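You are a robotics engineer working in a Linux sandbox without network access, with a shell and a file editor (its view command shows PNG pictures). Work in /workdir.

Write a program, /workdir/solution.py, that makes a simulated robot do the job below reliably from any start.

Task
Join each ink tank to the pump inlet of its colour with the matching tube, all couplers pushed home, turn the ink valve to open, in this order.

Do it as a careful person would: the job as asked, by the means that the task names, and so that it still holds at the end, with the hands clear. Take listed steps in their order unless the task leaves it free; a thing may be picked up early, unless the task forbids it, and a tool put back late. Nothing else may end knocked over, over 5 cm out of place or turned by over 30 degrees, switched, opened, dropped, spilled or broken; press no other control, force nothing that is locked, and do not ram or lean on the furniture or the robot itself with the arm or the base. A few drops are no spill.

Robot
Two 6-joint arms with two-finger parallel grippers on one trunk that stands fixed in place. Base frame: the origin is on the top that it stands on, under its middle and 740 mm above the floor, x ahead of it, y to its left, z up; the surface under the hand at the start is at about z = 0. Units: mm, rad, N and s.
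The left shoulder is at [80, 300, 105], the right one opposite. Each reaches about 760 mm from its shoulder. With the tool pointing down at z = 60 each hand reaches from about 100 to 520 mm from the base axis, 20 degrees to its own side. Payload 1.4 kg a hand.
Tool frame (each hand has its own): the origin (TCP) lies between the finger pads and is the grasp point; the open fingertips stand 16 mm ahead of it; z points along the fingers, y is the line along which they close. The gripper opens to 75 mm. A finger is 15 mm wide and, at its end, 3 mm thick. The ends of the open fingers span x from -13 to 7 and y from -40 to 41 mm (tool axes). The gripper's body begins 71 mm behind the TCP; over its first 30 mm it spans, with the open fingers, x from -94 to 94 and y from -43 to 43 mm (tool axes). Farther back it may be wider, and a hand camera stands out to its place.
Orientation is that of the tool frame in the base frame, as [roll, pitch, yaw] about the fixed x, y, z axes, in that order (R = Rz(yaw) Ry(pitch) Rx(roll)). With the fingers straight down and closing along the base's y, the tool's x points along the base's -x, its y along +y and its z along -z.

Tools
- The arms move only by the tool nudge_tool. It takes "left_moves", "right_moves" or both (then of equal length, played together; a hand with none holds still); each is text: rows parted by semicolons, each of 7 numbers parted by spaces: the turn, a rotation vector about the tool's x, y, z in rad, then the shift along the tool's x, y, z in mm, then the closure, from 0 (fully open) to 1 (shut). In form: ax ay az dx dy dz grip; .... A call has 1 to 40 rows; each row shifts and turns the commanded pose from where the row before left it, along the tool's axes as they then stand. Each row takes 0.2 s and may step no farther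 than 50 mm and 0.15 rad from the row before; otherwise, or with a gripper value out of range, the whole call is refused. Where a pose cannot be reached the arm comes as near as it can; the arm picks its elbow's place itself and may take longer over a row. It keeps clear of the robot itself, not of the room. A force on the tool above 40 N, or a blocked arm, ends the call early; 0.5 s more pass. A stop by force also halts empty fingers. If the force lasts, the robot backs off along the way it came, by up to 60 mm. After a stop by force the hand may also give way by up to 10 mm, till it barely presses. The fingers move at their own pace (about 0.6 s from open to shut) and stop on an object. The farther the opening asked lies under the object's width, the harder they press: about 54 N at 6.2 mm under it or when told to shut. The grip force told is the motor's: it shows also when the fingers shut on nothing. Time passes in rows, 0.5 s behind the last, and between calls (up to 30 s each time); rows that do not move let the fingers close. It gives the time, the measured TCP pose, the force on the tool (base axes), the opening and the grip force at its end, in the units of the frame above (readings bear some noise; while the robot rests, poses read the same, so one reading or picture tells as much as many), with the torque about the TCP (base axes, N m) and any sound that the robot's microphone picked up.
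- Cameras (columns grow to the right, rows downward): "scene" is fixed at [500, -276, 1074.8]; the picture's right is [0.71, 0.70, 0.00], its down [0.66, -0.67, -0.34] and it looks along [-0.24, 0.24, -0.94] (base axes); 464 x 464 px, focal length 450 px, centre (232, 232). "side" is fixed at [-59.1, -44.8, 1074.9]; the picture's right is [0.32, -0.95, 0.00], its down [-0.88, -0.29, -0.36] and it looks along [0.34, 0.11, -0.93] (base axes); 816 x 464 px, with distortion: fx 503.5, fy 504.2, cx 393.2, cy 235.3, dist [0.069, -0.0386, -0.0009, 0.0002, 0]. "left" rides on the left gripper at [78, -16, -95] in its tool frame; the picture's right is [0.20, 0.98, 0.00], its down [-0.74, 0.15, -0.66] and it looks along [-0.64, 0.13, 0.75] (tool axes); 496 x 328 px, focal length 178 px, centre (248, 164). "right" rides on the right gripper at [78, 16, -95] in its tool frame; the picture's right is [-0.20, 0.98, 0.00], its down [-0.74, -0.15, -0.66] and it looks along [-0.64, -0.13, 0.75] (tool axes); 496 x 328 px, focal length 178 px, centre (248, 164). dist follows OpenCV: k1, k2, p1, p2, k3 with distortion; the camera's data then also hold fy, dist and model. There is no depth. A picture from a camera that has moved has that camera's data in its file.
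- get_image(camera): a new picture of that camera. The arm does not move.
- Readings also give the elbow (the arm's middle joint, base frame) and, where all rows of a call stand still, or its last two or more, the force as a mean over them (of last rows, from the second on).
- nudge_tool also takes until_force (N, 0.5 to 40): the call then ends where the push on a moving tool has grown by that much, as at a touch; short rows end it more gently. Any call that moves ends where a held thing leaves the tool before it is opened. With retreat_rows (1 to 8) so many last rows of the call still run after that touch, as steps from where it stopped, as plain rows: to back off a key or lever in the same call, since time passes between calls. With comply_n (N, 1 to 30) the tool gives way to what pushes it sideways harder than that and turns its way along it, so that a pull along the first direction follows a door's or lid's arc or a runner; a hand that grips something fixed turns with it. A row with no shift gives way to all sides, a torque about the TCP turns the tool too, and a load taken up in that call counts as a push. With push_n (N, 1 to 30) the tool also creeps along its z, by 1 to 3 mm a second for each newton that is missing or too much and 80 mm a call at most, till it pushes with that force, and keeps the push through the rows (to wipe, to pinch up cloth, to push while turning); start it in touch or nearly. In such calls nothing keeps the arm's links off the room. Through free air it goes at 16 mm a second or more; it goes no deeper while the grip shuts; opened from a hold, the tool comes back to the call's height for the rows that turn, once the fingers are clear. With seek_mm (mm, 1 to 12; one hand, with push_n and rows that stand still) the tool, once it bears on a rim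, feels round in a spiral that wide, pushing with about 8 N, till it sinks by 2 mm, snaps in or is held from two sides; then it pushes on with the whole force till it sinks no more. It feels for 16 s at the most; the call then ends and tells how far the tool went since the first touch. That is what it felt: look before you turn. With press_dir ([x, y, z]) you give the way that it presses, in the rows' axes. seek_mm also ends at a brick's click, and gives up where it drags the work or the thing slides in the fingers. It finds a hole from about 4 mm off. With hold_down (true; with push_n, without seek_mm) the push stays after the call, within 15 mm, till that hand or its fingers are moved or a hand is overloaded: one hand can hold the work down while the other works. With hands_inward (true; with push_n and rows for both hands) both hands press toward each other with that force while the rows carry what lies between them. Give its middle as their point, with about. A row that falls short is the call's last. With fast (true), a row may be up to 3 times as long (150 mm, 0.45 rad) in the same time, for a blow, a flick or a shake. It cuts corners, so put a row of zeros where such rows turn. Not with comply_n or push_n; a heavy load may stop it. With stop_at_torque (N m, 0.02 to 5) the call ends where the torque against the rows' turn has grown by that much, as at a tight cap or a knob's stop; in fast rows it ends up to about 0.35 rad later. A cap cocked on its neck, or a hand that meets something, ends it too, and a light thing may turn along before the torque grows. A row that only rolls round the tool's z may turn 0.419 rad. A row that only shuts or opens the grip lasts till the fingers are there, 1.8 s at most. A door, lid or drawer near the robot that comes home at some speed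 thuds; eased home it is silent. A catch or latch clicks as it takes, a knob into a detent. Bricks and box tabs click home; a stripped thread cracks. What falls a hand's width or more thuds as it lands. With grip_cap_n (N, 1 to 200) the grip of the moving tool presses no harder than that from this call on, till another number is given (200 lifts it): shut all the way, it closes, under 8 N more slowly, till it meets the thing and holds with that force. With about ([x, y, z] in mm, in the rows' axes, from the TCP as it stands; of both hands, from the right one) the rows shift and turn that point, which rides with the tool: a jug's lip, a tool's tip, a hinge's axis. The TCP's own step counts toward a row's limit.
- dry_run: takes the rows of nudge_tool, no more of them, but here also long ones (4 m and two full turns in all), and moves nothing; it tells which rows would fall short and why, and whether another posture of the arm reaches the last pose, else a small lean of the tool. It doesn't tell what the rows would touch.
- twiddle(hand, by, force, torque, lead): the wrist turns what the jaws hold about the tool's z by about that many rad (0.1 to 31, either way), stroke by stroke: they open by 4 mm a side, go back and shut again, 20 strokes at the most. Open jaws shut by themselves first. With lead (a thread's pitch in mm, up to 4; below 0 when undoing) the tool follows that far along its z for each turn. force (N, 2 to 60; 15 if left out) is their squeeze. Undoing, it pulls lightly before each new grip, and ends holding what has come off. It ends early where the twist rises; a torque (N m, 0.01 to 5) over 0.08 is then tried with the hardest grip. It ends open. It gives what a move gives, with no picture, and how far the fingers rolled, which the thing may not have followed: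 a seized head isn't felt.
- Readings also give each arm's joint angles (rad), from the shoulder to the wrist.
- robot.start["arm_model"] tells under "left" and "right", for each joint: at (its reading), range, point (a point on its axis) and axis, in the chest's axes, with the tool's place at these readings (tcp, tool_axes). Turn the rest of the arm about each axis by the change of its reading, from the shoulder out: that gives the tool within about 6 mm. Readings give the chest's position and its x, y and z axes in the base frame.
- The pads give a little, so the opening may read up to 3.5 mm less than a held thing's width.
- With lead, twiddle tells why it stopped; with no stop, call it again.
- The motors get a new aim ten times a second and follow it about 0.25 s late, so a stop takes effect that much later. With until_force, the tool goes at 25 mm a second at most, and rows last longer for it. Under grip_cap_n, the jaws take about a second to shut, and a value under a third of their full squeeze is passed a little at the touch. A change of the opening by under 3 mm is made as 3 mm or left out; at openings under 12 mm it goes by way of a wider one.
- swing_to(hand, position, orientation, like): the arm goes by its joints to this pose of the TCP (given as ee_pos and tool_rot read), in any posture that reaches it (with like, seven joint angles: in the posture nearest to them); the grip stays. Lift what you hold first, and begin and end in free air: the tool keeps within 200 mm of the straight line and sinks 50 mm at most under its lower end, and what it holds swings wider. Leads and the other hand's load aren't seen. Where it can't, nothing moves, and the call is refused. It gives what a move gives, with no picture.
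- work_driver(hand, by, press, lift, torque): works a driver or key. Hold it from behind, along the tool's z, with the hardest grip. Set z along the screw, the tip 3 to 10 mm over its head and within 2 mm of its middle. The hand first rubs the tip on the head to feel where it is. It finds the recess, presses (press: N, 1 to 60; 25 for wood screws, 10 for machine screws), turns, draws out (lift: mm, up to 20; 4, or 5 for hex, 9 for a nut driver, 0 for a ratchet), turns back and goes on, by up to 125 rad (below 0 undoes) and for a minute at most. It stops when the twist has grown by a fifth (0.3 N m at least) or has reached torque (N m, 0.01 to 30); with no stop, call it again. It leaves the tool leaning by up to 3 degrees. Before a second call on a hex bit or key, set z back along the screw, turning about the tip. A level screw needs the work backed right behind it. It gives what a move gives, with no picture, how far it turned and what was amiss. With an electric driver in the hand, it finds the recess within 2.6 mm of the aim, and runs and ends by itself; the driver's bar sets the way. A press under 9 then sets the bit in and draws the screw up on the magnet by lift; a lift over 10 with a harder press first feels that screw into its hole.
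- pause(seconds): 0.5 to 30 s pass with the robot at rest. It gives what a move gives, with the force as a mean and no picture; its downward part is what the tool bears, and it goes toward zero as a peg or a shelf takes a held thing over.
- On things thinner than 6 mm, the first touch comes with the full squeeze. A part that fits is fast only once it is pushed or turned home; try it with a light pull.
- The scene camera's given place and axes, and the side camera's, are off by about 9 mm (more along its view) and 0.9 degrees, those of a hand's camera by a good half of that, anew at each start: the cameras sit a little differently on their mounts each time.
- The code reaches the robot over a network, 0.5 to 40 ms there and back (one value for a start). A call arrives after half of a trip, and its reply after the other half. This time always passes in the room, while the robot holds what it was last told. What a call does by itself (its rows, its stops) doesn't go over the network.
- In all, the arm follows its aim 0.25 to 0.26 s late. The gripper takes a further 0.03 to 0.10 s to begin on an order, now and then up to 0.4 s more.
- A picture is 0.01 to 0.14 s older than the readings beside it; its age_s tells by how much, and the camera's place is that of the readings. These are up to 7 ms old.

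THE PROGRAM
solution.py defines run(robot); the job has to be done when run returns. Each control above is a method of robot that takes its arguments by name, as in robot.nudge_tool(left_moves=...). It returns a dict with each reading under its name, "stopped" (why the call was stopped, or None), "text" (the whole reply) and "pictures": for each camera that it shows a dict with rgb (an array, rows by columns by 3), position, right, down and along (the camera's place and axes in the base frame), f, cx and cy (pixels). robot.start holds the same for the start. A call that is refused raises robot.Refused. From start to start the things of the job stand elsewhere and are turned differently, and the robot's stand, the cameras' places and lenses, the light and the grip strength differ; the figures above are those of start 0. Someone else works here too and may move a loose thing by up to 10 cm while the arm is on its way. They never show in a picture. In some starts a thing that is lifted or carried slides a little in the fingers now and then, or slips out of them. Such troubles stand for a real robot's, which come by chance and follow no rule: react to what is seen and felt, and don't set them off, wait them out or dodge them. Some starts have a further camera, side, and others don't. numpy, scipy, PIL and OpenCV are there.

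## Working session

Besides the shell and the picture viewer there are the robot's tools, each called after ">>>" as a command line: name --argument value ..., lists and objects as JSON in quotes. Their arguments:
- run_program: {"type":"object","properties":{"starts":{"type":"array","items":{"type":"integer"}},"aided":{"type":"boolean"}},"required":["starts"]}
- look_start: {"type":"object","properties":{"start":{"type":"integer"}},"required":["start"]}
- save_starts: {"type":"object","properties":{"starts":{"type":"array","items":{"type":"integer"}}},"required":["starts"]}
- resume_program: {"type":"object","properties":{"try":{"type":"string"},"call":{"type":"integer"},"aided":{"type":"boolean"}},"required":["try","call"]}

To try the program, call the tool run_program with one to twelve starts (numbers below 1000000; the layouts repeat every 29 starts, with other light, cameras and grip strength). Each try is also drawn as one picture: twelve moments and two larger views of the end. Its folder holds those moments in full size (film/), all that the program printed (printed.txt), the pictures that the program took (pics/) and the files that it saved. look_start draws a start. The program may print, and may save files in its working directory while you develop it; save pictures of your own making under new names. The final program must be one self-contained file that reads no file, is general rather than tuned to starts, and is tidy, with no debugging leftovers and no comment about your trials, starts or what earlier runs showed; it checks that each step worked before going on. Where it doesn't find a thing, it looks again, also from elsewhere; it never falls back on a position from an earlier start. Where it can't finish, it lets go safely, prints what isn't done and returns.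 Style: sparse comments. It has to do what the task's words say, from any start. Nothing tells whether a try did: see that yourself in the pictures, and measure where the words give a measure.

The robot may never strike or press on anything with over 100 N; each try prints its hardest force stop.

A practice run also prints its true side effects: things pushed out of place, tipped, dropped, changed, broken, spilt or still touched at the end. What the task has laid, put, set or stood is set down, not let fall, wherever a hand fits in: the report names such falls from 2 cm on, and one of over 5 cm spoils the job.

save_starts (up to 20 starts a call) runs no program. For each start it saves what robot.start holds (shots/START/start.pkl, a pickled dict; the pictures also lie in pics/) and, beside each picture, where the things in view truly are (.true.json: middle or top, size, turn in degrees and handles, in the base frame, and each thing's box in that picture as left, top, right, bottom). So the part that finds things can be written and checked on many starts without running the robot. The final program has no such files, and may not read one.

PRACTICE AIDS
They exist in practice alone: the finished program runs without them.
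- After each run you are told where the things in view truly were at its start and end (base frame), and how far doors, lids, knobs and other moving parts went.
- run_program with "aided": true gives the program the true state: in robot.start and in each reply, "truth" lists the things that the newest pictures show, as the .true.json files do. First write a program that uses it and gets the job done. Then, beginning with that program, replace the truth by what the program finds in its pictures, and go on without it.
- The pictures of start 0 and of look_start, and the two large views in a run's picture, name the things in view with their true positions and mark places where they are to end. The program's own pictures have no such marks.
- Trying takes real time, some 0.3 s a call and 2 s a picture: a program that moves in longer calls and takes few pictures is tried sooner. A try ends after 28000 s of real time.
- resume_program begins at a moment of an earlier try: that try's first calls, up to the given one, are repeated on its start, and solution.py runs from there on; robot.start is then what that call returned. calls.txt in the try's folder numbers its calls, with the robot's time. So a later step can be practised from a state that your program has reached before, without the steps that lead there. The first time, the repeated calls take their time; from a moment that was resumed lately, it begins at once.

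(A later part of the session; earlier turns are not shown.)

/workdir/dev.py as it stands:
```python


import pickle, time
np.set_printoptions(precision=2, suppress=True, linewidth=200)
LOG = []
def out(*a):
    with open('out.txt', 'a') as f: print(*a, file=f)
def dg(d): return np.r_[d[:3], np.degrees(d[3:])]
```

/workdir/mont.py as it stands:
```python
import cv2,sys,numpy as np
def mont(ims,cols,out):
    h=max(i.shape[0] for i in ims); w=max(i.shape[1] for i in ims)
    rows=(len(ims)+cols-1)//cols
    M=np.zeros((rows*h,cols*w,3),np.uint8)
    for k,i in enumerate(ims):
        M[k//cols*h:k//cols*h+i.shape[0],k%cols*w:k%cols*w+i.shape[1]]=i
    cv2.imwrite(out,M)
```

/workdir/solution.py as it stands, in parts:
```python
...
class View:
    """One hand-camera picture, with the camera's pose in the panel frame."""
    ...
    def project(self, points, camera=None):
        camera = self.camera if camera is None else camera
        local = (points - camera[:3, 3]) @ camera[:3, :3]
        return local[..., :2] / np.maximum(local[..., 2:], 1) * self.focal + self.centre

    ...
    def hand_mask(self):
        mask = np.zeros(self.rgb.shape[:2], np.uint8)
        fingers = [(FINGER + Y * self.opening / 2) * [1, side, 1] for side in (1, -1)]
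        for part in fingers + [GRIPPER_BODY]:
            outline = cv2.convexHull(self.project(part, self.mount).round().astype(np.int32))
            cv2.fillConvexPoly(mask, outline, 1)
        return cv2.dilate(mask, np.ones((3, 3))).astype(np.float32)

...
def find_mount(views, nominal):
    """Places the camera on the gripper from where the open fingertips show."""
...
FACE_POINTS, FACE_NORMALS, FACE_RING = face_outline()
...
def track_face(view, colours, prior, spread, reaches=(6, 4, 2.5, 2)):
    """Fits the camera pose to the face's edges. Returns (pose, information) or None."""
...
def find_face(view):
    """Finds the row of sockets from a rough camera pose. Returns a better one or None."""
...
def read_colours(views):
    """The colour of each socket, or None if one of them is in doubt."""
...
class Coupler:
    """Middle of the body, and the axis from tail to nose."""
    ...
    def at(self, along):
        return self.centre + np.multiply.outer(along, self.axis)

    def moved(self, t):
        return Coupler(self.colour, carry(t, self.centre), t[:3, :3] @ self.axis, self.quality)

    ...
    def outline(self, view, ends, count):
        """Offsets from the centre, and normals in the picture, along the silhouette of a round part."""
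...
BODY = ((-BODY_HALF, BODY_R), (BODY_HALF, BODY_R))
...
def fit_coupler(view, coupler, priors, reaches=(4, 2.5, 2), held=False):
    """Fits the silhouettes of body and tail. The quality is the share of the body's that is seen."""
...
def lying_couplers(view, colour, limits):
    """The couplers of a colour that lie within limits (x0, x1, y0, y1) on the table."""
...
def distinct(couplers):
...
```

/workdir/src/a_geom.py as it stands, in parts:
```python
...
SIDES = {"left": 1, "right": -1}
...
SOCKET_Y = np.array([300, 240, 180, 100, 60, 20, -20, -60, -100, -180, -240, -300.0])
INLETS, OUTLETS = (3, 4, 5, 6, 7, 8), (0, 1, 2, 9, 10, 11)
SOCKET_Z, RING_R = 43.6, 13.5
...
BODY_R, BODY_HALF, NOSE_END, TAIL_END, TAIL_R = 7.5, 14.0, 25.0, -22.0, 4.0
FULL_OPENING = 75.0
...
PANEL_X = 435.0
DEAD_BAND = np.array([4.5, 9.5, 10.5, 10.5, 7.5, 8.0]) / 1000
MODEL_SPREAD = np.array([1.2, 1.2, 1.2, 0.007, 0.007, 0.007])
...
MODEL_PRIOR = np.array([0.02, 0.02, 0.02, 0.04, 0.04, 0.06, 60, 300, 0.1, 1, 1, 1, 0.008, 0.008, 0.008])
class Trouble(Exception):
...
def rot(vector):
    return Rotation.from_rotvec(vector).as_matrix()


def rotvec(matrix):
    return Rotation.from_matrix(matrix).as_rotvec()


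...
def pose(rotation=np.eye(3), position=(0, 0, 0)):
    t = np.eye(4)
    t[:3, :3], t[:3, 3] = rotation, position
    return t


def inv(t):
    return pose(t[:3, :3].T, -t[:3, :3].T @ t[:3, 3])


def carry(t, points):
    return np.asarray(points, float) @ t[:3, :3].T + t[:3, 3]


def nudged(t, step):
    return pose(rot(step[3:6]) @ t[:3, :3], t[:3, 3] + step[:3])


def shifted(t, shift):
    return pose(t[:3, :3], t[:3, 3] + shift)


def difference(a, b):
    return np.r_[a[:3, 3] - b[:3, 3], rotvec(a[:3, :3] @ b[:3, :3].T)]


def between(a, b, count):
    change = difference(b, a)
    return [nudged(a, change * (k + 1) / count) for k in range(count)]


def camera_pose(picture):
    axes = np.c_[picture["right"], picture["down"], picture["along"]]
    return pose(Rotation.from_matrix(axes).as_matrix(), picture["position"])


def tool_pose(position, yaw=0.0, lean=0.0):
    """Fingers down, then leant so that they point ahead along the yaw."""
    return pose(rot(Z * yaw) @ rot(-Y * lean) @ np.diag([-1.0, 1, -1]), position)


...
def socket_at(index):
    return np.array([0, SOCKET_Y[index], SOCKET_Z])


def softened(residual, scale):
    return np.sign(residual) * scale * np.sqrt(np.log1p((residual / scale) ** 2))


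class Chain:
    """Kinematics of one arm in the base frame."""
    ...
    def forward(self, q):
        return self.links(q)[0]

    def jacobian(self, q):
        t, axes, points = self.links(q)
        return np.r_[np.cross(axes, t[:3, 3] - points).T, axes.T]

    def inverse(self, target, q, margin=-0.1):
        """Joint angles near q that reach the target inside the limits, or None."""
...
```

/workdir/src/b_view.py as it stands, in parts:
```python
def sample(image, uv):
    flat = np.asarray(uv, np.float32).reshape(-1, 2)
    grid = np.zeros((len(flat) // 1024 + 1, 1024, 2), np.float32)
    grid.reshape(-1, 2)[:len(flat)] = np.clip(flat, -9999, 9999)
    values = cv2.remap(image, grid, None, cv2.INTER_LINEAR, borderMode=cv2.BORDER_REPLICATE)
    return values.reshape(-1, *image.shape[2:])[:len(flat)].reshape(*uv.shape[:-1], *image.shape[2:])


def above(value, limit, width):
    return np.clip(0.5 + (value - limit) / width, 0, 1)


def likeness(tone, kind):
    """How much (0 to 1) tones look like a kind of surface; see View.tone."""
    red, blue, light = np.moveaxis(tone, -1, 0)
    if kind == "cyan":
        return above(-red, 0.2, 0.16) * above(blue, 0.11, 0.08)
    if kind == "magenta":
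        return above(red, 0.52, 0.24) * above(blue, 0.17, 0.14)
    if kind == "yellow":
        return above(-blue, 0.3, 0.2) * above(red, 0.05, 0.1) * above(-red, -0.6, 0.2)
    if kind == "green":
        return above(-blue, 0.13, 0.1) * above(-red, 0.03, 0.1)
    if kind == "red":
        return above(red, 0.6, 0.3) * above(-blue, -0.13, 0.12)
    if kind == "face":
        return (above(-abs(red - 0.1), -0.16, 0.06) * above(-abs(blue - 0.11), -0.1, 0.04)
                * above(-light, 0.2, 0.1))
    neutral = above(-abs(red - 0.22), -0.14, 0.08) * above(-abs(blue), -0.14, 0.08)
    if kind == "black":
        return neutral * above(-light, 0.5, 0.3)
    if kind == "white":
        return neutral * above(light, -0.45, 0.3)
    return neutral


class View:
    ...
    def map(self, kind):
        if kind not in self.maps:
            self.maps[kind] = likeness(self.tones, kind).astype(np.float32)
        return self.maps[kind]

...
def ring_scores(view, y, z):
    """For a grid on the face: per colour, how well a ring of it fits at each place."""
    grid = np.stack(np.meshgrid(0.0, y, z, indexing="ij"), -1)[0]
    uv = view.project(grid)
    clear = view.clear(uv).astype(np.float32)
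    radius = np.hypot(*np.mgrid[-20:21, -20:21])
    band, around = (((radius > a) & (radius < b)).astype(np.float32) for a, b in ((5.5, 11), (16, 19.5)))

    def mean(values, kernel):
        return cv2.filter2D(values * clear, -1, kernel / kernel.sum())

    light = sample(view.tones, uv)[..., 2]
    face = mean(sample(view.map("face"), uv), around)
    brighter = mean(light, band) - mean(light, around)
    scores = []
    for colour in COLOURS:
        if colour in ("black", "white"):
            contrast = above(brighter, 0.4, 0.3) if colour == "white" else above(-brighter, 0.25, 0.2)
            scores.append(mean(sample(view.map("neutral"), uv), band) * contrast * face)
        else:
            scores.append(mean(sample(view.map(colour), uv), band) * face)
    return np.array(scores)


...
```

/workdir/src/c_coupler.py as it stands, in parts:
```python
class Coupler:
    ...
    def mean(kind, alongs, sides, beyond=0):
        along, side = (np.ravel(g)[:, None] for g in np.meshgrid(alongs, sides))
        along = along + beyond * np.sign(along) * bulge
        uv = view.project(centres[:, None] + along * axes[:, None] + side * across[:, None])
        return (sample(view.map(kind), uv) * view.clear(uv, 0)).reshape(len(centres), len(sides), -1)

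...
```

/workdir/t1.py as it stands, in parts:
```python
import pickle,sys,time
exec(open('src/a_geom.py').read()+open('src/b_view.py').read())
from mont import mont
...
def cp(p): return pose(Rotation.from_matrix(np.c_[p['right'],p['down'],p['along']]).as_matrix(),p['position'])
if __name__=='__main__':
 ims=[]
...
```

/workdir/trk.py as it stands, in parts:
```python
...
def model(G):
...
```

```bash
cd /workdir; cat > src/d_arm.py <<'E'


class Arm:
    """One arm: learns how its readings and its soft joints err, and moves in the panel frame."""

    def __init__(self, robot, name):
        self.robot, self.name, self.side = robot, name, SIDES[name]
        start = robot.start
        chest = pose(np.array(start["chest axes"]).T, start["chest position"])
        self.chain = Chain(start["arm_model"][name], chest)
        self.read(start)
        self.mount = inv(self.chain.forward(self.q)) @ camera_pose(start["pictures"][name])
        self.command, self.grip = self.q.copy(), 0.0
        self.model, self.local, self.sightings = np.zeros(15), np.zeros(6), []
        self.colours = ["any"] * len(SOCKET_Y)

    def read(self, reply):
        self.reply, self.opening = reply, reply[self.name + "_opening"]
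        turn = Rotation.from_euler("xyz", reply[self.name + "_tool_rot"]).as_matrix()
        joints = np.array(reply[self.name + "_joint angles"])[self.chain.used]
        refined = self.chain.inverse(pose(turn, reply[self.name + "_ee_pos"]), joints)
        self.q = joints if refined is None else refined

    @staticmethod
    def panel(model):
        return pose(rot(Z * model[8]), (PANEL_X + model[6], model[7], 0))

    def predicted(self, q, model):
        return inv(self.panel(model)) @ self.chain.forward(q + model[:6]) @ nudged(np.eye(4), model[9:])

    @property
    def tool(self):
        return nudged(self.predicted(self.q, self.model), self.local)

    def solve(self, target, q=None, margin=0.03):
        """The joint readings at which the tool would be at the target, or None."""
        flange = self.panel(self.model) @ nudged(target, -self.local) @ inv(nudged(np.eye(4), self.model[9:]))
        q = self.chain.inverse(flange, (self.q if q is None else q) + self.model[:6], -0.3)
        if q is None:
            return None
        q = q - self.model[:6]
        return q if np.all((q > self.chain.low + margin) & (q < self.chain.high - margin)) else None

    def play(self, commands, free=True):
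        """Runs through these joint commands. Tells whether the arm got to the end."""
        last, rows, before = self.chain.forward(self.command), [], self.q
        for command in commands:
            target = self.chain.forward(command)
            change = difference(target, last)
            count = int(max(np.linalg.norm(change[:3]) / 48, np.linalg.norm(change[3:]) / 0.145)) + 1
            for part in between(last, target, count):
                step, last = inv(last) @ part, part
                rows.append(" ".join(f"{v:.5f}" for v in (*rotvec(step[:3, :3]), *step[:3, 3], self.grip)))
        for first in range(0, len(rows), 40):
            self.read(self.robot.nudge_tool(**{self.name + "_moves": ";".join(rows[first:first + 40])}))
            if self.reply["stopped"] or "out of reach" in self.reply["text"]:
                self.command = self.q.copy()
                return False
        self.command = commands[-1]
        if free:
            self.command = self.q + np.clip(self.command - self.q, -2.2 * DEAD_BAND, 2.2 * DEAD_BAND)
        return True

    def path(self, targets, pace):
        """Joint readings along straight lines through the targets, or None."""
        last, q, path = self.tool, self.q, []
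        for target in targets:
            change = difference(target, last)
            count = int(max(np.linalg.norm(change[:3]), np.linalg.norm(change[3:]) * 300) / pace) + 1
            for part in between(last, target, count):
                q = self.solve(part, q, -0.05)
                if q is None:
                    return None
                path.append(q)
            last = target
        return path

    def led(self, path):
        """Commands that run ahead of the path by the joints' dead band."""
        commands, lead, last = [], self.command - self.q, self.q
        for q in path:
            moving = abs(q - last) > 0.002
            lead = np.where(moving, np.sign(q - last) * DEAD_BAND, np.clip(lead, -DEAD_BAND, DEAD_BAND))
            commands.append(np.clip(q + lead, self.chain.low + 0.01, self.chain.high - 0.01))
            last = np.where(moving, q, last)
        return commands

    def move(self, *targets, opening=None, pace=35, free=True):
        path = self.path(targets, pace)
        if path is None:
            raise Trouble(f"the {self.name} arm cannot reach that pose")
        if opening is not None:
            self.grip = 1 - opening / FULL_OPENING
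        return self.play(self.led(path), free)

    def set_opening(self, opening):
        self.grip = 1 - opening / FULL_OPENING
        self.play([self.command], free=False)

    def picture(self):
        picture = self.robot.get_image(camera=self.name)["pictures"][self.name]
        return View(picture, self.tool @ self.mount, self.mount, self.opening)

    def sighted(self, q, camera, information):
        """Refits joint offsets, the panel's place and the hand's seat to the sightings of the face."""
        spread = np.linalg.inv(information + np.diag(1 / (10 * MODEL_SPREAD) ** 2)) + np.diag(MODEL_SPREAD ** 2)
        self.sightings.append((q, camera, np.linalg.inv(np.linalg.cholesky(spread))))
        kept = self.sightings[:8] + self.sightings[8:][-16:]

        def cost(model):
            misses = [weight @ difference(self.predicted(q, model) @ self.mount, seen) for q, seen, weight in kept]
            return np.r_[softened(np.ravel(misses), 2.5), model / MODEL_PRIOR]

        if len(kept) == 1:
            self.model[6:8] += (self.predicted(q, self.model) @ self.mount - camera)[:2, 3]
        self.model = least_squares(cost, self.model, x_scale=MODEL_PRIOR, max_nfev=8).x

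    def register(self, view, q):
        """Finds the view's camera pose from the face. Tells whether the face was seen."""
        view.camera = nudged(self.predicted(q, self.model), self.local) @ self.mount
        if not self.sightings:
            view.camera = find_face(view)
            if view.camera is None:
                return False
        wide = len(self.sightings) < 6
        found = track_face(view, self.colours, view.camera, MODEL_SPREAD * 7, (10, 6, 4, 2.5, 2)[not wide:])
        if found:
            camera, information = found
            self.sighted(q, camera, information)
            expected = self.predicted(q, self.model) @ self.mount
            gain = np.linalg.solve(information + np.diag(1 / MODEL_SPREAD ** 2), information)
            view.camera = nudged(expected, gain @ difference(camera, expected))
            self.local = difference(view.tool, self.predicted(q, self.model))
            view.raw = camera
        return bool(found)

    def look(self):
        view = self.picture()
        view.tracked = self.register(view, self.q)
        return view

    def calibrate(self):
        """Looks over this arm's half of the table. Returns the views that show the face."""
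        shots = []
        for y, z, yaw, lean in SURVEY:
            self.move(tool_pose((-145, self.side * y, z), self.side * yaw, lean), opening=FULL_OPENING)
            shots.append((self.picture(), self.q))
        mount = find_mount([view for view, _ in shots], self.mount)
        self.mount = self.mount if mount is None else mount
        views = []
        for view, q in shots[::-1] * 2:
            if view not in views:
                view.mount = self.mount
                view.hand = view.hand_mask()
                if self.register(view, q):
                    views.append(view)
        return views
E
python3 - <<'E'
s=open('/workdir/src/a_geom.py').read()
s=s.replace('DEAD_BAND = np.array([4.5, 9.5, 10.5, 10.5, 7.5, 8.0]) / 1000','''DEAD_BAND = np.array([3.0, 6.0, 7.0, 6.5, 4.5, 4.5]) / 1000
STIFFNESS = np.array([80, 80, 80, 10, 10, 10]) * 1000.0
SURVEY = ((330, 140, 0, 0), (200, 170, -0.35, 0.7), (180, 140, 0, 0), (140, 110, 0.2, 0.73), (30, 140, 0, 0), (60, 170, 0, 0.5))
HOLD = np.array([1.5, 0, 9.0])''')
open('/workdir/src/a_geom.py','w').write(s)
E
cat >> dev.py <<'E'
def cs(c): return f'{c.colour} {c.centre} yaw {np.degrees(c.yaw):.1f} pit {np.degrees(np.arcsin(c.axis[2])):.1f} q {c.quality:.2f}'
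def keep(a,v,tag,**k):
    LOG.append(dict(tag=tag,arm=a.name,view=v,q=a.q.copy(),command=a.command.copy(),model=a.model.copy(),local=a.local.copy(),**k))
def dump():
    L=[]
    for e in LOG:
        e=dict(e); v=e.pop('view')
        e.update(rgb=v.rgb.astype('uint8'),camera=v.camera,raw=getattr(v,'raw',None),mount=v.mount,opening=v.opening,f=v.focal,c=v.centre+.5)
        for k,x in e.items():
            if isinstance(x,Coupler): e[k]=(x.colour,x.centre,x.axis,x.quality)
        L.append(e)
    pickle.dump(L,open('log.pkl','wb'))
E
cat > ex2.py <<'E'
def grasp_pose(c,lean,back=3):
    T=tool_pose((0,0,0),c.yaw,lean)
    return shifted(T,c.at(-back)-T[:3,:3]@HOLD)
def run(robot):
  try: run2(robot)
  finally: dump()
def run2(robot):
    arms=[Arm(robot,n) for n in SIDES]; views=[]
    for a in arms[::-1]:
        vs=a.calibrate(); views+=vs
        out(a.name,len(vs),'mount',a.mount[:3,3],'model',np.degrees(a.model[:6]),a.model[6:8],np.degrees(a.model[8]),a.model[9:12],np.degrees(a.model[12:]))
        for v in vs: keep(a,v,'survey')
        if a.name=='right': a.move(tool_pose(carry(inv(a.panel(a.model)),(260,a.side*430,150))))
    cols=read_colours(views); out(cols)
    for a in arms: a.colours=cols
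    a=arms[0]
    col='magenta'
    found=distinct([c for v in views for c in lying_couplers(v,col,(-330,-10,-600,600))])
    for c in found: out(cs(c))
    c=found[0]; lean=np.radians(42)
    G=grasp_pose(c,lean)
    a.move(shifted(G,[-20,0,90]),opening=32)
    for up in (45,22):
        G=grasp_pose(c,lean)
        a.move(shifted(G,Z*up-8*c.axis)); v=a.look()
        c2=fit_coupler(v,c,lambda k:[(k.centre[2]-BODY_R)/3,k.axis[2]/.04],(6,4,2.5,2)); out('pre',up,v.tracked,dg(a.local),cs(c2)); keep(a,v,'pre',cp=c2)
        c=c2
    G=grasp_pose(c,lean); a.move(G,pace=8); out('at',dg(difference(a.tool,G)),a.tool[:3,3],(a.command-a.q)*1e3)
    v=a.look(); keep(a,v,'at',cp=c); out(v.tracked,dg(a.local))
    a.set_opening(0); out('closed',a.opening,a.reply[a.name+'_finger_force'],dg(difference(a.tool,G)))
    held=Coupler(col,c.centre,c.axis).moved(inv(a.tool)); out('guess',cs(held))
    def hold_prior(v):
        Ti=inv(v.tool)
        def f(k):
            k=k.moved(Ti); return [k.centre[1]/.7,k.axis[1]/.015,*((k.centre-held.centre)/3),*((k.axis-held.axis)/.08)]
        return f
    def inhand(tag):
        v=a.look(); k=fit_coupler(v,held.moved(v.tool),hold_prior(v),(6,4,2.5,2),True); keep(a,v,tag,cp=k); out(tag,v.tracked,dg(a.local),'| nose',k.at(NOSE_END),cs(k),'| inhand',cs(k.moved(inv(v.tool))),a.opening)
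        return k.moved(inv(v.tool))
    held=inhand('closed')
    a.move(shifted(a.tool,Z*60),pace=15); held=inhand('lift')
    sock=socket_at([i for i in OUTLETS if cols[i]==col][0])
    def aim(gap):
        R=tool_pose((0,0,0),0,lean)[:3,:3]; ax=R@held.axis; R=rot(np.cross(ax,X))@R
        return pose(R,sock-X*gap-R@held.at(NOSE_END))
    a.move(shifted(aim(50),Z*30),aim(25),pace=20); held=inhand('g25')
    a.move(aim(12),pace=6); held=inhand('g12')
    a.move(aim(5),pace=4); held=inhand('g5')
    a.move(aim(5),pace=4); held=inhand('g5')
    for F in (2,5,10,15,20,25):
        q=a.solve(aim(-11 if F>2 else -3)); T=a.chain.forward(q); arm=T[:3,:3]@held.at(NOSE_END); f=X*F
        lead=a.chain.jacobian(q).T@np.r_[f,np.cross(arm,f)]/STIFFNESS
        c1=a.led([q])[0]+lead
        a.play([a.command+(c1-a.command)*k/4 for k in (1,2,3,4)],free=False)
        out('push',F,'nose by reading',held.moved(a.tool).at(NOSE_END)-sock,dg(difference(a.tool,aim(0)))[3:],a.reply[a.name+'_wrist_force'],a.reply['stopped'],[l for l in a.reply['text'].split('\n') if 'sound' in l or 'click' in l])
        v=a.picture(); a2=(a.model.copy(),a.local.copy(),list(a.sightings)); v.tracked=a.register(v,a.q)
        k=fit_coupler(v,held.moved(v.tool),hold_prior(v),(6,4,2.5,2),True); keep(a,v,'push',cp=k); out('    ',v.tracked,dg(a.local),k.at(NOSE_END)-sock,cs(k.moved(inv(v.tool))))
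        a.model,a.local,a.sightings=a2
    q=a.solve(aim(-11)); a.play([a.command+(q-a.command)*k/4 for k in (1,2,3,4)],free=False)
    held=inhand('relaxed')
    a.set_opening(28); a.move(shifted(a.tool,[-25,0,30]),pace=10); keep(a,a.look(),'off')
    a.move(tool_pose((-130,sock[1],140),0,0.1),opening=75); keep(a,a.look(),'over')
E
cat src/*.py dev.py ex2.py > solution.py; python3 -c "import solution"
cat > show.py <<'E'
import sys,pickle,glob
exec(''.join(open(f).read() for f in sorted(glob.glob('src/*.py'))))
from mont import mont
np.set_printoptions(precision=2,suppress=True,linewidth=200)
def load(d): return pickle.load(open(glob.glob(f'runs/{d}*/log.pkl')[-1],'rb'))
def mk(e): return View(dict(rgb=e['rgb'],f=e['f'],cx=e['c'][0],cy=e['c'][1]),e['camera'],e['mount'],e['opening'])
def draw(e,crop=None,z=2,marks=True):
    v=mk(e); im=cv2.resize(e['rgb'][...,::-1],None,fx=z,fy=z,interpolation=cv2.INTER_CUBIC)
    def dot(uv,c):
        for p in uv:
            if abs(p).max()<2000: cv2.circle(im,tuple(int(round(x)) for x in (p+.5)*z-.5),1,c,-1)
    if marks:
        dot(v.project(FACE_POINTS[::2]),(0,255,255))
        for key in ('cp','cp2'):
          if e.get(key):
            k=Coupler(*e[key]); dot(v.project(k.centre+k.outline(v,BODY,30)[0]),(0,255,0)); dot(v.project(k.at(np.array([NOSE_END,TAIL_END]))),(0,0,255))
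    if crop: im=im[crop[1]*z:crop[3]*z,crop[0]*z:crop[2]*z].copy()
    cv2.putText(im,e['tag'],(3,14),0,.5,(0,0,255),1)
    return im
if __name__=='__main__':
    L=load(sys.argv[1]); idx=eval(sys.argv[2]); crop=eval(sys.argv[3]) if len(sys.argv)>3 else None; z=int(sys.argv[4]) if len(sys.argv)>4 else 1
    ims=[draw(L[i],crop,z,len(sys.argv)<6) for i in idx]
    mont(ims,max(1,min(len(ims),1500//ims[0].shape[1])),'v/a.png')
E
```

```text
(no output)
```

>>> run_program --starts '[8]'

```text
start 8: the program crashed; ended at 29 s after 28 calls; force stops 0; side effects: none; picture: runs/011_start8/film.png
truly, at the start (base frame, mm): magenta ink tube middle [229.0, 211.0, 3.0]; magenta coupler middle [317.0, 270.0, 8.0], turned -74.0 degrees; magenta coupler middle [335.0, 208.0, 8.0], turned -74.0 degrees; cyan ink tube middle [260.0, 74.0, 3.0]; cyan coupler middle [364.0, 93.0, 8.0], turned -97.0 degrees; cyan coupler middle [356.0, 29.0, 8.0], turned -97.0 degrees; white ink tube middle [253.0, -25.0, 3.0]; white coupler middle [359.0, -30.0, 8.0], turned -110.0 degrees; white coupler middle [337.0, -90.0, 8.0], turned -110.0 degrees; black ink tube middle [294.0, -158.0, 3.0]; black coupler middle [400.0, -167.0, 8.0], turned -112.0 degrees; black coupler middle [376.0, -226.0, 8.0], turned -112.0 degrees; yellow ink tube middle [196.0, -169.0, 5.0]; yellow coupler middle [301.0, -181.0, 8.0], turned -113.0 degrees; yellow coupler middle [276.0, -239.0, 7.0], turned -114.0 degrees; green ink tube middle [237.0, -377.0, 3.0]
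truly, at the end (base frame, mm): magenta ink tube middle [229.0, 211.0, 3.0]; magenta coupler middle [317.0, 270.0, 8.0], turned -74.0 degrees; magenta coupler middle [335.0, 208.0, 8.0], turned -74.0 degrees; cyan ink tube middle [260.0, 74.0, 3.0]; cyan coupler middle [364.0, 93.0, 8.0], turned -97.0 degrees; cyan coupler middle [356.0, 29.0, 8.0], turned -97.0 degrees; white ink tube middle [253.0, -25.0, 3.0]; white coupler middle [359.0, -30.0, 8.0], turned -110.0 degrees; white coupler middle [337.0, -90.0, 8.0], turned -110.0 degrees; black ink tube middle [294.0, -158.0, 3.0]; black coupler middle [400.0, -167.0, 8.0], turned -112.0 degrees; black coupler middle [376.0, -226.0, 8.0], turned -112.0 degrees; yellow ink tube middle [196.0, -169.0, 5.0]; yellow coupler middle [301.0, -181.0, 8.0], turned -113.0 degrees; yellow coupler middle [276.0, -239.0, 7.0], turned -114.0 degrees; green ink tube middle [237.0, -377.0, 3.0]
Traceback (most recent call last):
  File "solution.py", line 757, in run
    try: run2(robot)
         ~~~~^^^^^^^
  File "solution.py", line 777, in run2
    a.move(shifted(G,Z*up-8*c.axis)); v=a.look()
                                        ~~~~~~^^
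  File "solution.py", line 714, in look
    view.tracked = self.register(view, self.q)
                   ~~~~~~~~~~~~~^^^^^^^^^^^^^^
  File "solution.py", line 701, in register
    found = track_face(view, self.colours, view.camera, MODEL_SPREAD * 7, (10, 6, 4, 2.5, 2)[not wide:])
  File "solution.py", line 325, in track_face
    camera, rings = view.camera, np.array([colours[i] if i >= 0 else "" for i in FACE_RING], object)
                                           ~~~~~~~^^^
TypeError: 'NoneType' object is not subscriptable
```

```bash
cd /workdir; cat runs/011_start8/out.txt; python3 show.py 011 "range(12)"
```

```text
right 6 mount [ 74.05  18.65 -98.14] model [-0.02  0.37  1.02  1.7  -1.98 -1.43] [ -10.7  -106.62] 0.4074631864997826 [ 0.5   0.34 -0.11] [ 0.38 -0.57 -0.08]
left 6 mount [  80.16  -23.17 -101.57] model [ 0.04  0.15 -0.06 -3.18  0.68  1.47] [  16.66 -108.2 ] 0.3009544602948871 [0.43 0.04 0.03] [ 0.19 -0.58 -0.03]
None
magenta [-119.27  379.08    6.93] yaw 16.2 pit -1.1 q 1.12
magenta [-101.74  317.41    6.6 ] yaw -164.6 pit 0.7 q 1.10
```

View /workdir/v/a.png

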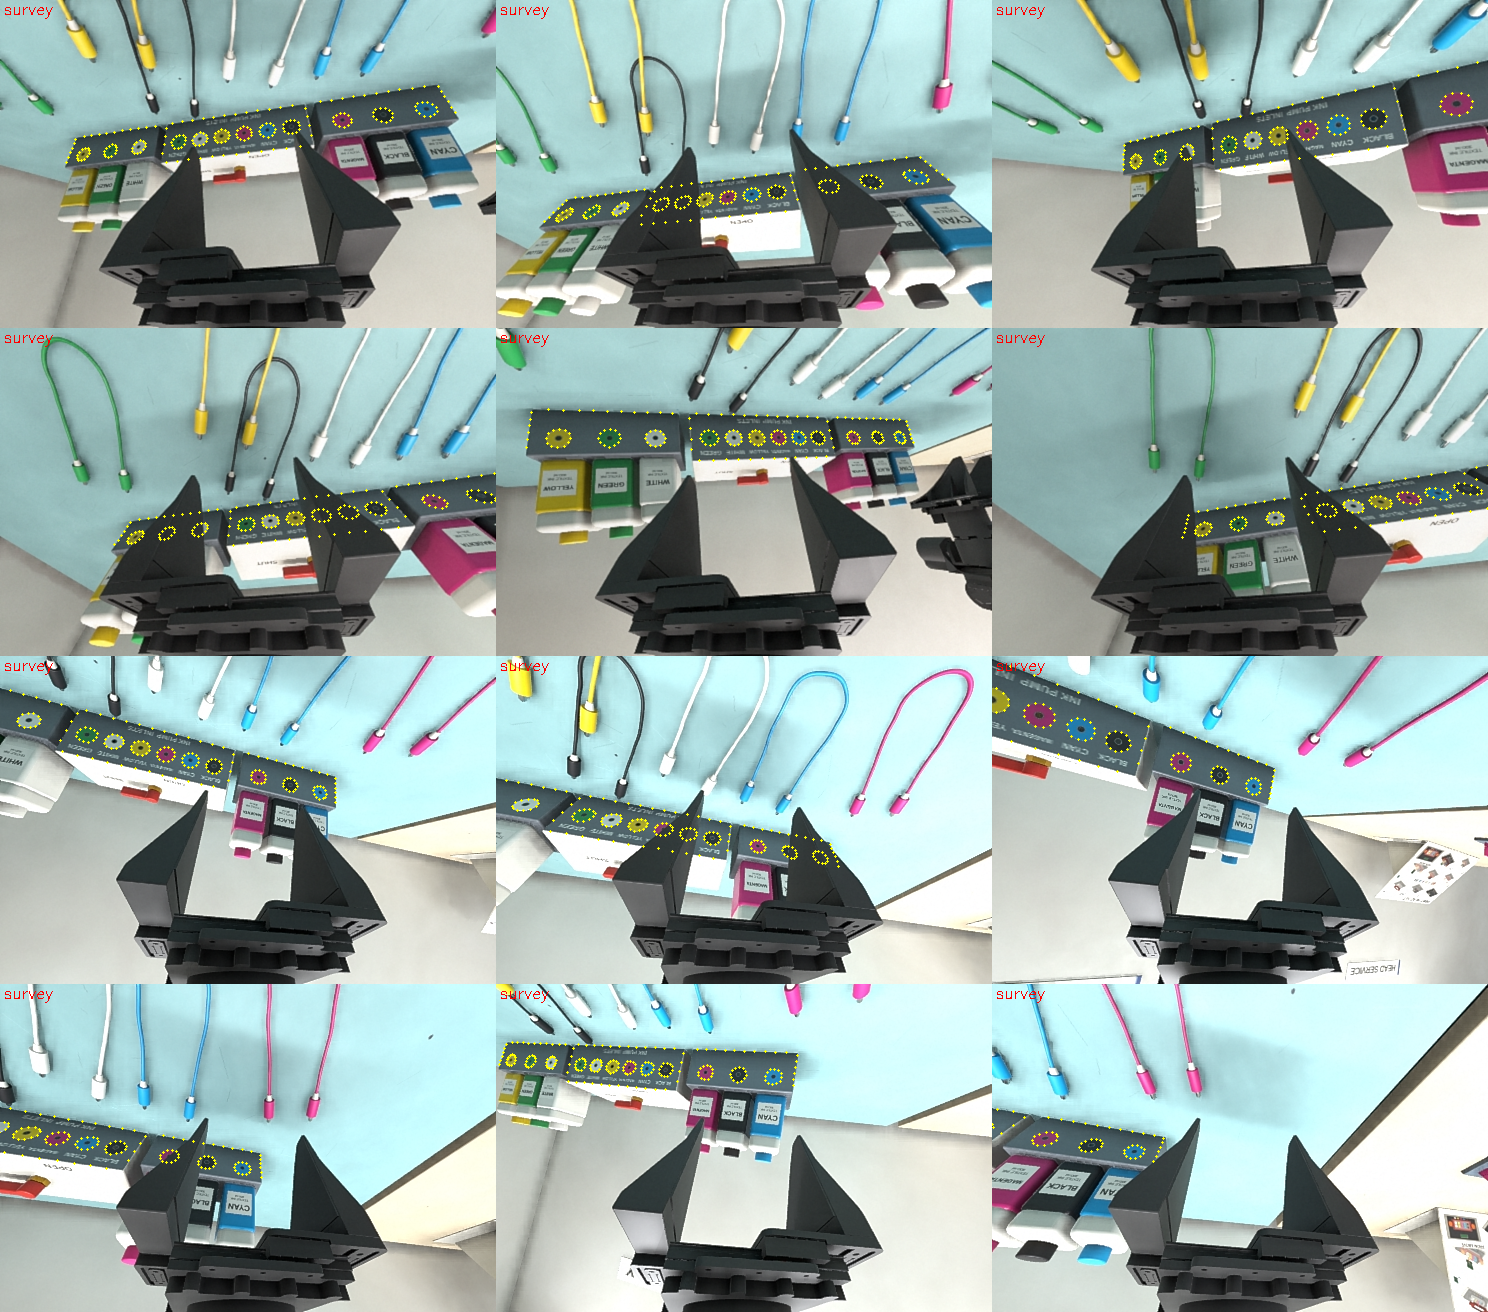

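```bash
cd /workdir; cat > t6.py <<'E'
from show import *
L=load('011'); vs=[mk(e) for e in L]
y, z = np.arange(-330.0, 331), SOCKET_Z + np.arange(-22, 23)
places = (SOCKET_Y - y[0]).astype(int)
S=np.array([ring_scores(view, y, z)[:, places, 22] for view in vs])
print(S.max(0))
for v in (vs[0],vs[4],vs[6],vs[8]):
    ang=np.arange(12)*np.pi/6; sp=np.c_[0*ang,np.cos(ang),np.sin(ang)]
    for i in (1,3,7,9):
        print(i,sample(v.tones,v.project(socket_at(i)+sp*9)).mean(0),sample(v.tones,v.project(socket_at(i)+sp*18)).mean(0),end=' | ')
    print(v.table)
E
python3 t6.py
```

```text
[[0.   0.05 0.   0.34 0.   0.   0.   0.   0.   0.   0.   0.  ]
 [0.91 0.   0.   0.   0.99 0.   0.   0.   0.   0.   0.   0.  ]
 [0.   0.   1.   0.   0.   1.   0.   0.   0.   0.   0.   0.  ]
 [0.   0.   0.   0.   0.   0.   0.63 0.   0.   0.   0.   0.72]
 [0.   0.   0.   0.   0.   0.   0.   0.92 0.   0.84 0.   0.  ]
 [0.   0.   0.   0.   0.   0.   0.   0.   0.81 0.   0.86 0.  ]]
1 [ 0.01  0.03 -1.42] [ 0.02  0.05 -0.8 ] | 3 [ 0.05  0.02 -1.34] [ 0.04  0.04 -0.79] | 7 [ 0.11 -0.02 -0.19] [ 0.04  0.04 -0.87] | 9 [ 0.09 -0.03 -0.2 ] [ 0.01  0.02 -0.87] | [159. 196. 195.]
1 [ 0.03  0.03 -1.43] [ 0.03  0.04 -0.85] | 3 [ 0.01  0.03 -1.43] [ 0.04  0.04 -0.79] | 7 [ 0.11 -0.03 -0.23] [ 0.04  0.03 -0.88] | 9 [ 0.1  -0.03 -0.22] [ 0.02  0.03 -0.89] | [168. 207. 207.]
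1 [-0.    0.03 -1.46] [ 0.01  0.04 -0.83] | 3 [ 0.03  0.01 -1.45] [ 0.02  0.04 -0.82] | 7 [ 0.08 -0.03 -0.31] [ 0.02  0.04 -0.95] | 9 [ 0.07 -0.04 -0.31] [ 0.01  0.03 -0.98] | [191. 241. 245.]
1 [ 0.02  0.02 -1.49] [ 0.01  0.04 -0.84] | 3 [ 0.07 -0.01 -1.5 ] [ 0.01  0.04 -0.88] | 7 [ 0.07 -0.28 -0.87] [ 0.09 -0.3  -1.01] | 9 [-0.03 -0.   -0.51] [-0.03 -0.   -0.51] | [197. 248. 253.]
```

```bash
cd /workdir; python3 - <<'E'
s=open('src/b_view.py').read()
s=s.replace('''    neutral = above(-abs(red - 0.22), -0.14, 0.08) * above(-abs(blue), -0.14, 0.08)
    if kind == "black":
        return neutral * above(-light, 0.5, 0.3)
''','''    if kind == "black":
        return above(-abs(red - 0.15), -0.25, 0.08) * above(-abs(blue), -0.15, 0.08) * above(-light, 0.6, 0.3)
    neutral = above(-abs(red - 0.21), -0.15, 0.08) * above(-abs(blue), -0.14, 0.08)
''')
s=s.replace('''            scores.append(mean(sample(view.map("neutral"), uv), band) * contrast * face)
        else:
            scores.append(mean(sample(view.map(colour), uv), band) * face)''','''        else:
            contrast = 1
        scores.append(mean(sample(view.map("neutral" if colour == "white" else colour), uv), band) * contrast * face)''')
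open('src/b_view.py','w').write(s)
s=open('ex2.py').read()
s=s.replace("out(cols)","out(cols); cols='cyan black magenta black cyan magenta yellow white green white green yellow'.split()")
s=s.replace("c=found[0];","c=min(found,key=lambda c:c.centre[1]); c.axis=c.axis*np.sign(c.axis[0]);")
open('ex2.py','w').write(s)
E
python3 t6.py | head -3; cat src/*.py dev.py ex2.py > solution.py
```

```text
[[-0.    1.    0.    1.    0.    0.   -0.   -0.   -0.    0.    0.    0.  ]
 [ 0.91  0.    0.    0.    0.99  0.    0.    0.    0.    0.    0.    0.  ]
 [ 0.    0.    1.    0.    0.    1.    0.    0.    0.    0.    0.    0.  ]
```

>>> run_program --starts '[8]'

```text
start 8: the program ran to its end; ended at 55 s after 63 calls; force stops 1, the hardest at 44 N; side effects: none; picture: runs/012_start8/film.png
truly, at the start (base frame, mm): magenta ink tube middle [229.0, 211.0, 3.0]; magenta coupler middle [317.0, 270.0, 8.0], turned -74.0 degrees; magenta coupler middle [335.0, 208.0, 8.0], turned -74.0 degrees; cyan ink tube middle [260.0, 74.0, 3.0]; cyan coupler middle [364.0, 93.0, 8.0], turned -97.0 degrees; cyan coupler middle [356.0, 29.0, 8.0], turned -97.0 degrees; white ink tube middle [253.0, -25.0, 3.0]; white coupler middle [359.0, -30.0, 8.0], turned -110.0 degrees; white coupler middle [337.0, -90.0, 8.0], turned -110.0 degrees; black ink tube middle [294.0, -158.0, 3.0]; black coupler middle [400.0, -167.0, 8.0], turned -112.0 degrees; black coupler middle [376.0, -226.0, 8.0], turned -112.0 degrees; yellow ink tube middle [196.0, -169.0, 5.0]; yellow coupler middle [301.0, -181.0, 8.0], turned -113.0 degrees; yellow coupler middle [276.0, -239.0, 7.0], turned -114.0 degrees; green ink tube middle [237.0, -377.0, 3.0]
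truly, at the end (base frame, mm): magenta ink tube middle [288.0, 128.0, 4.0]; magenta coupler middle [320.0, 262.0, 8.0], turned -28.0 degrees; magenta coupler middle [410.0, 68.0, 8.0], turned -100.0 degrees; cyan ink tube middle [260.0, 74.0, 3.0]; cyan coupler middle [364.0, 93.0, 8.0], turned -97.0 degrees; cyan coupler middle [356.0, 29.0, 8.0], turned -97.0 degrees; white ink tube middle [253.0, -25.0, 3.0]; white coupler middle [359.0, -30.0, 8.0], turned -110.0 degrees; white coupler middle [337.0, -90.0, 8.0], turned -110.0 degrees; black ink tube middle [294.0, -158.0, 3.0]; black coupler middle [400.0, -167.0, 8.0], turned -112.0 degrees; black coupler middle [376.0, -226.0, 8.0], turned -112.0 degrees; yellow ink tube middle [196.0, -169.0, 5.0]; yellow coupler middle [301.0, -181.0, 8.0], turned -113.0 degrees; yellow coupler middle [276.0, -239.0, 7.0], turned -114.0 degrees; green ink tube middle [237.0, -377.0, 3.0]
```

```bash
cd /workdir; cut -c1-260 runs/012_start8/out.txt | tail -n +6; python3 show.py 012 "range(12,24)" "(130,60,370,220)" 2
```

```text
pre 45 True [ 0.46 -0.47 -0.44 -0.29 -0.16 -0.27] magenta [-97.64 319.39   4.36] yaw 15.8 pit 0.2 q 0.89
pre 22 True [ 0.79 -0.22 -0.13 -0.15 -0.16 -0.32] magenta [-96.96 319.71   4.86] yaw 15.4 pit 0.4 q 0.93
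at [-0.74  0.08  0.27  0.16  0.15  0.11] [-105.32  317.7    12.8 ] [ -5.37   6.27   9.65 -14.3   -7.78  -7.99]
True [ 0.89  0.28  0.4   0.   -0.08 -0.15]
closed 13.5 49.8 [ 0.32  1.2   0.82  0.11  0.28 -0.16]
guess magenta [ 0.22 -1.08 11.18] yaw 179.8 pit 41.4 q 0.00
closed True [ 0.83 -0.09  0.21 -0.06 -0.08 -0.22] | nose [-75.71 326.57   4.7 ] magenta [-99.78 319.9    5.83] yaw 15.5 pit -2.6 q 0.55 | inhand magenta [1.5  0.27 8.51] yaw 179.4 pit 44.3 q 0.55 13.5
lift True [ 0.36  1.18 -0.67 -0.15 -0.09 -0.05] | nose [-75.7  327.09  64.4 ] magenta [-99.81 320.48  64.42] yaw 15.3 pit -0.0 q 0.53 | inhand magenta [0.89 0.25 8.31] yaw 179.6 pit 41.6 q 0.53 13.5
g25 True [-0.1   0.07 -0.01  0.28 -0.27  0.11] | nose [-26.06 180.02  44.29] magenta [-51.06 179.86  44.6 ] yaw 0.4 pit -0.7 q 0.53 | inhand magenta [0.83 0.55 8.83] yaw 179.5 pit 42.5 q 0.53 13.5
g12 True [-0.53  0.52  0.15  0.28 -0.29  0.03] | nose [-13.91 181.19  42.54] magenta [-38.9  181.27  43.1 ] yaw -0.2 pit -1.3 q 0.53 | inhand magenta [1.28 0.52 8.83] yaw 179.7 pit 43.6 q 0.53 13.5
g5 True [-0.01  0.71 -0.16  0.26 -0.15  0.08] | nose [ -4.71 179.43  45.61] magenta [-29.71 179.42  45.33] yaw 0.0 pit 0.7 q 0.47 | inhand magenta [1.76 0.27 7.91] yaw 179.7 pit 42.9 q 0.47 13.5
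g5 True [-0.06  0.24  0.31  0.2  -0.24  0.09] | nose [ -6.53 180.69  43.49] magenta [-31.53 180.67  43.82] yaw 0.0 pit -0.7 q 0.52 | inhand magenta [2.36 0.05 7.38] yaw 179.6 pit 43.5 q 0.52 13.5
push 2 nose by reading [-0.21 -0.5   1.18] [ 0.24  0.33 -0.28] [-5.8, 1.3, 1.0] None []
     True [-0.59  0.37  0.26  0.33 -0.   -0.11] [-0.33 -0.14  0.84] magenta [2.02 0.22 7.73] yaw 179.2 pit 43.9 q 0.50
push 5 nose by reading [ 2.93  0.09 -1.09] [ 0.28  0.72 -0.18] [-14.6, 1.9, 0.2] None []
     True [-1.4   0.49  0.18  0.4   0.   -0.19] [ 1.38  0.32 -1.28] magenta [2.4  0.1  7.35] yaw 179.6 pit 43.4 q 0.52
push 10 nose by reading [ 4.14 -0.26 -0.31] [0.11 0.45 0.17] [-20.2, 1.2, -0.7] None []
     True [-2.46  0.82 -0.43  0.58  0.14 -0.29] [ 1.35  0.22 -1.  ] magenta [2.42 0.04 7.18] yaw 179.6 pit 42.9 q 0.55
push 15 nose by reading [ 4.86 -0.36  0.17] [-0.09  0.35  0.42] [-25.3, 3.0, -2.4] None []
     True [-3.07  0.92 -0.79  0.78  0.24 -0.45] [ 1.43  0.11 -0.91] magenta [ 2.34 -0.05  7.08] yaw 179.5 pit 43.0 q 0.50
push 20 nose by reading [ 6.27 -0.42  0.65] [-0.12 -0.15  1.15] [-31.8, 3.4, -2.8] None []
     True [-3.69  1.   -1.19  0.83  0.4  -0.68] [ 2.66  0.17 -0.17] magenta [1.83 0.09 7.2 ] yaw 179.4 pit 41.9 q 0.53
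push 25 nose by reading [-6.71  5.73 -6.09] [1.09 3.08 0.48] [-0.9, 1.1, -0.9] stopped in row 4 (left hand): the force on the tool passed its limit at 44 N (the readings are from after the stop); the commanded pose is now the measured one []
     True [-1.    0.67 -0.29  0.42  0.11 -0.07] [-6.63  6.5  -6.18] magenta [1.42 0.36 8.02] yaw 179.5 pit 42.1 q 0.55
relaxed True [-0.8   0.63  0.32  0.25 -0.03 -0.03] | nose [  1.43 180.25  42.01] magenta [-23.56 180.21  42.63] yaw 0.1 pit -1.4 q 0.52 | inhand magenta [2.33 0.05 7.44] yaw 179.7 pit 43.9 q 0.52 13.5
```

View /workdir/v/a.png

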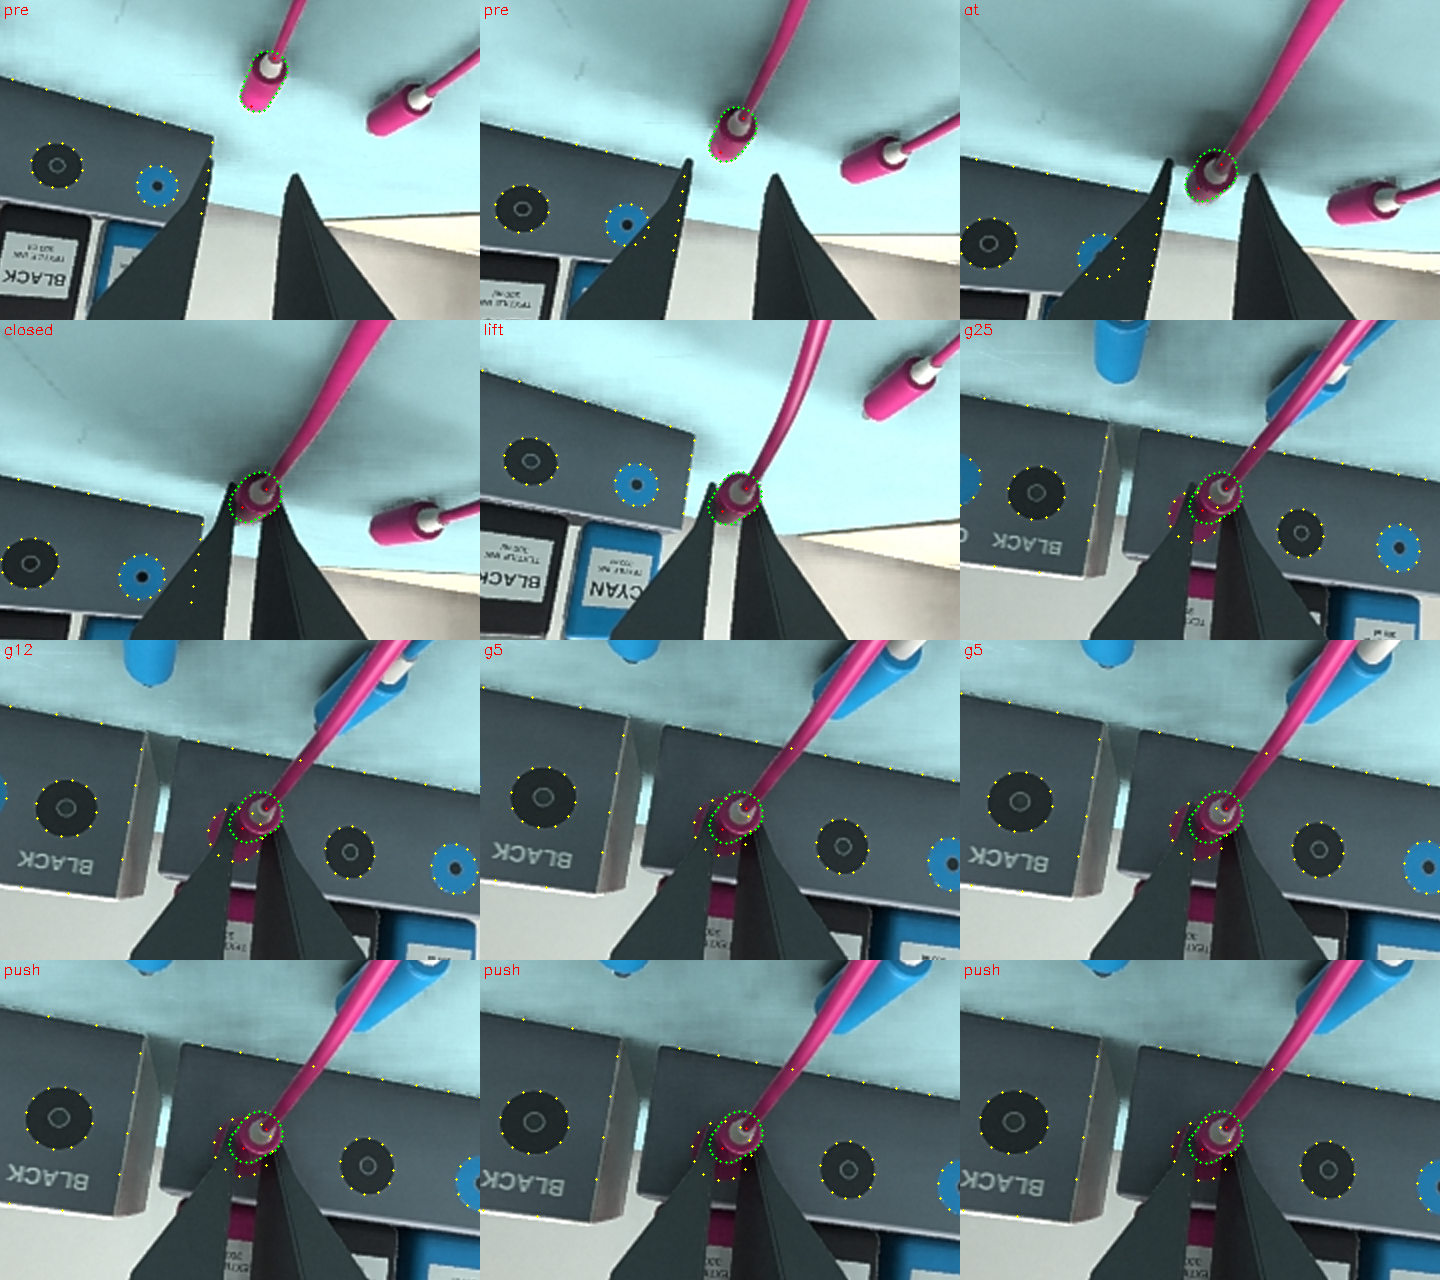

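```bash
cd /workdir; cat > t6.py <<'E'
from show import *
L=load('012')
ims=[draw(L[13],(215,95,285,160),7),draw(L[16],(220,115,290,180),7),draw(L[19],(220,115,290,180),7),draw(L[19],(130,105,200,170),7),draw(L[19],(280,130,350,195),7),draw(L[22],(220,115,290,180),7,False)]
mont(ims,3,'v/a.png')
E
python3 t6.py
```

```text
(no output)
```

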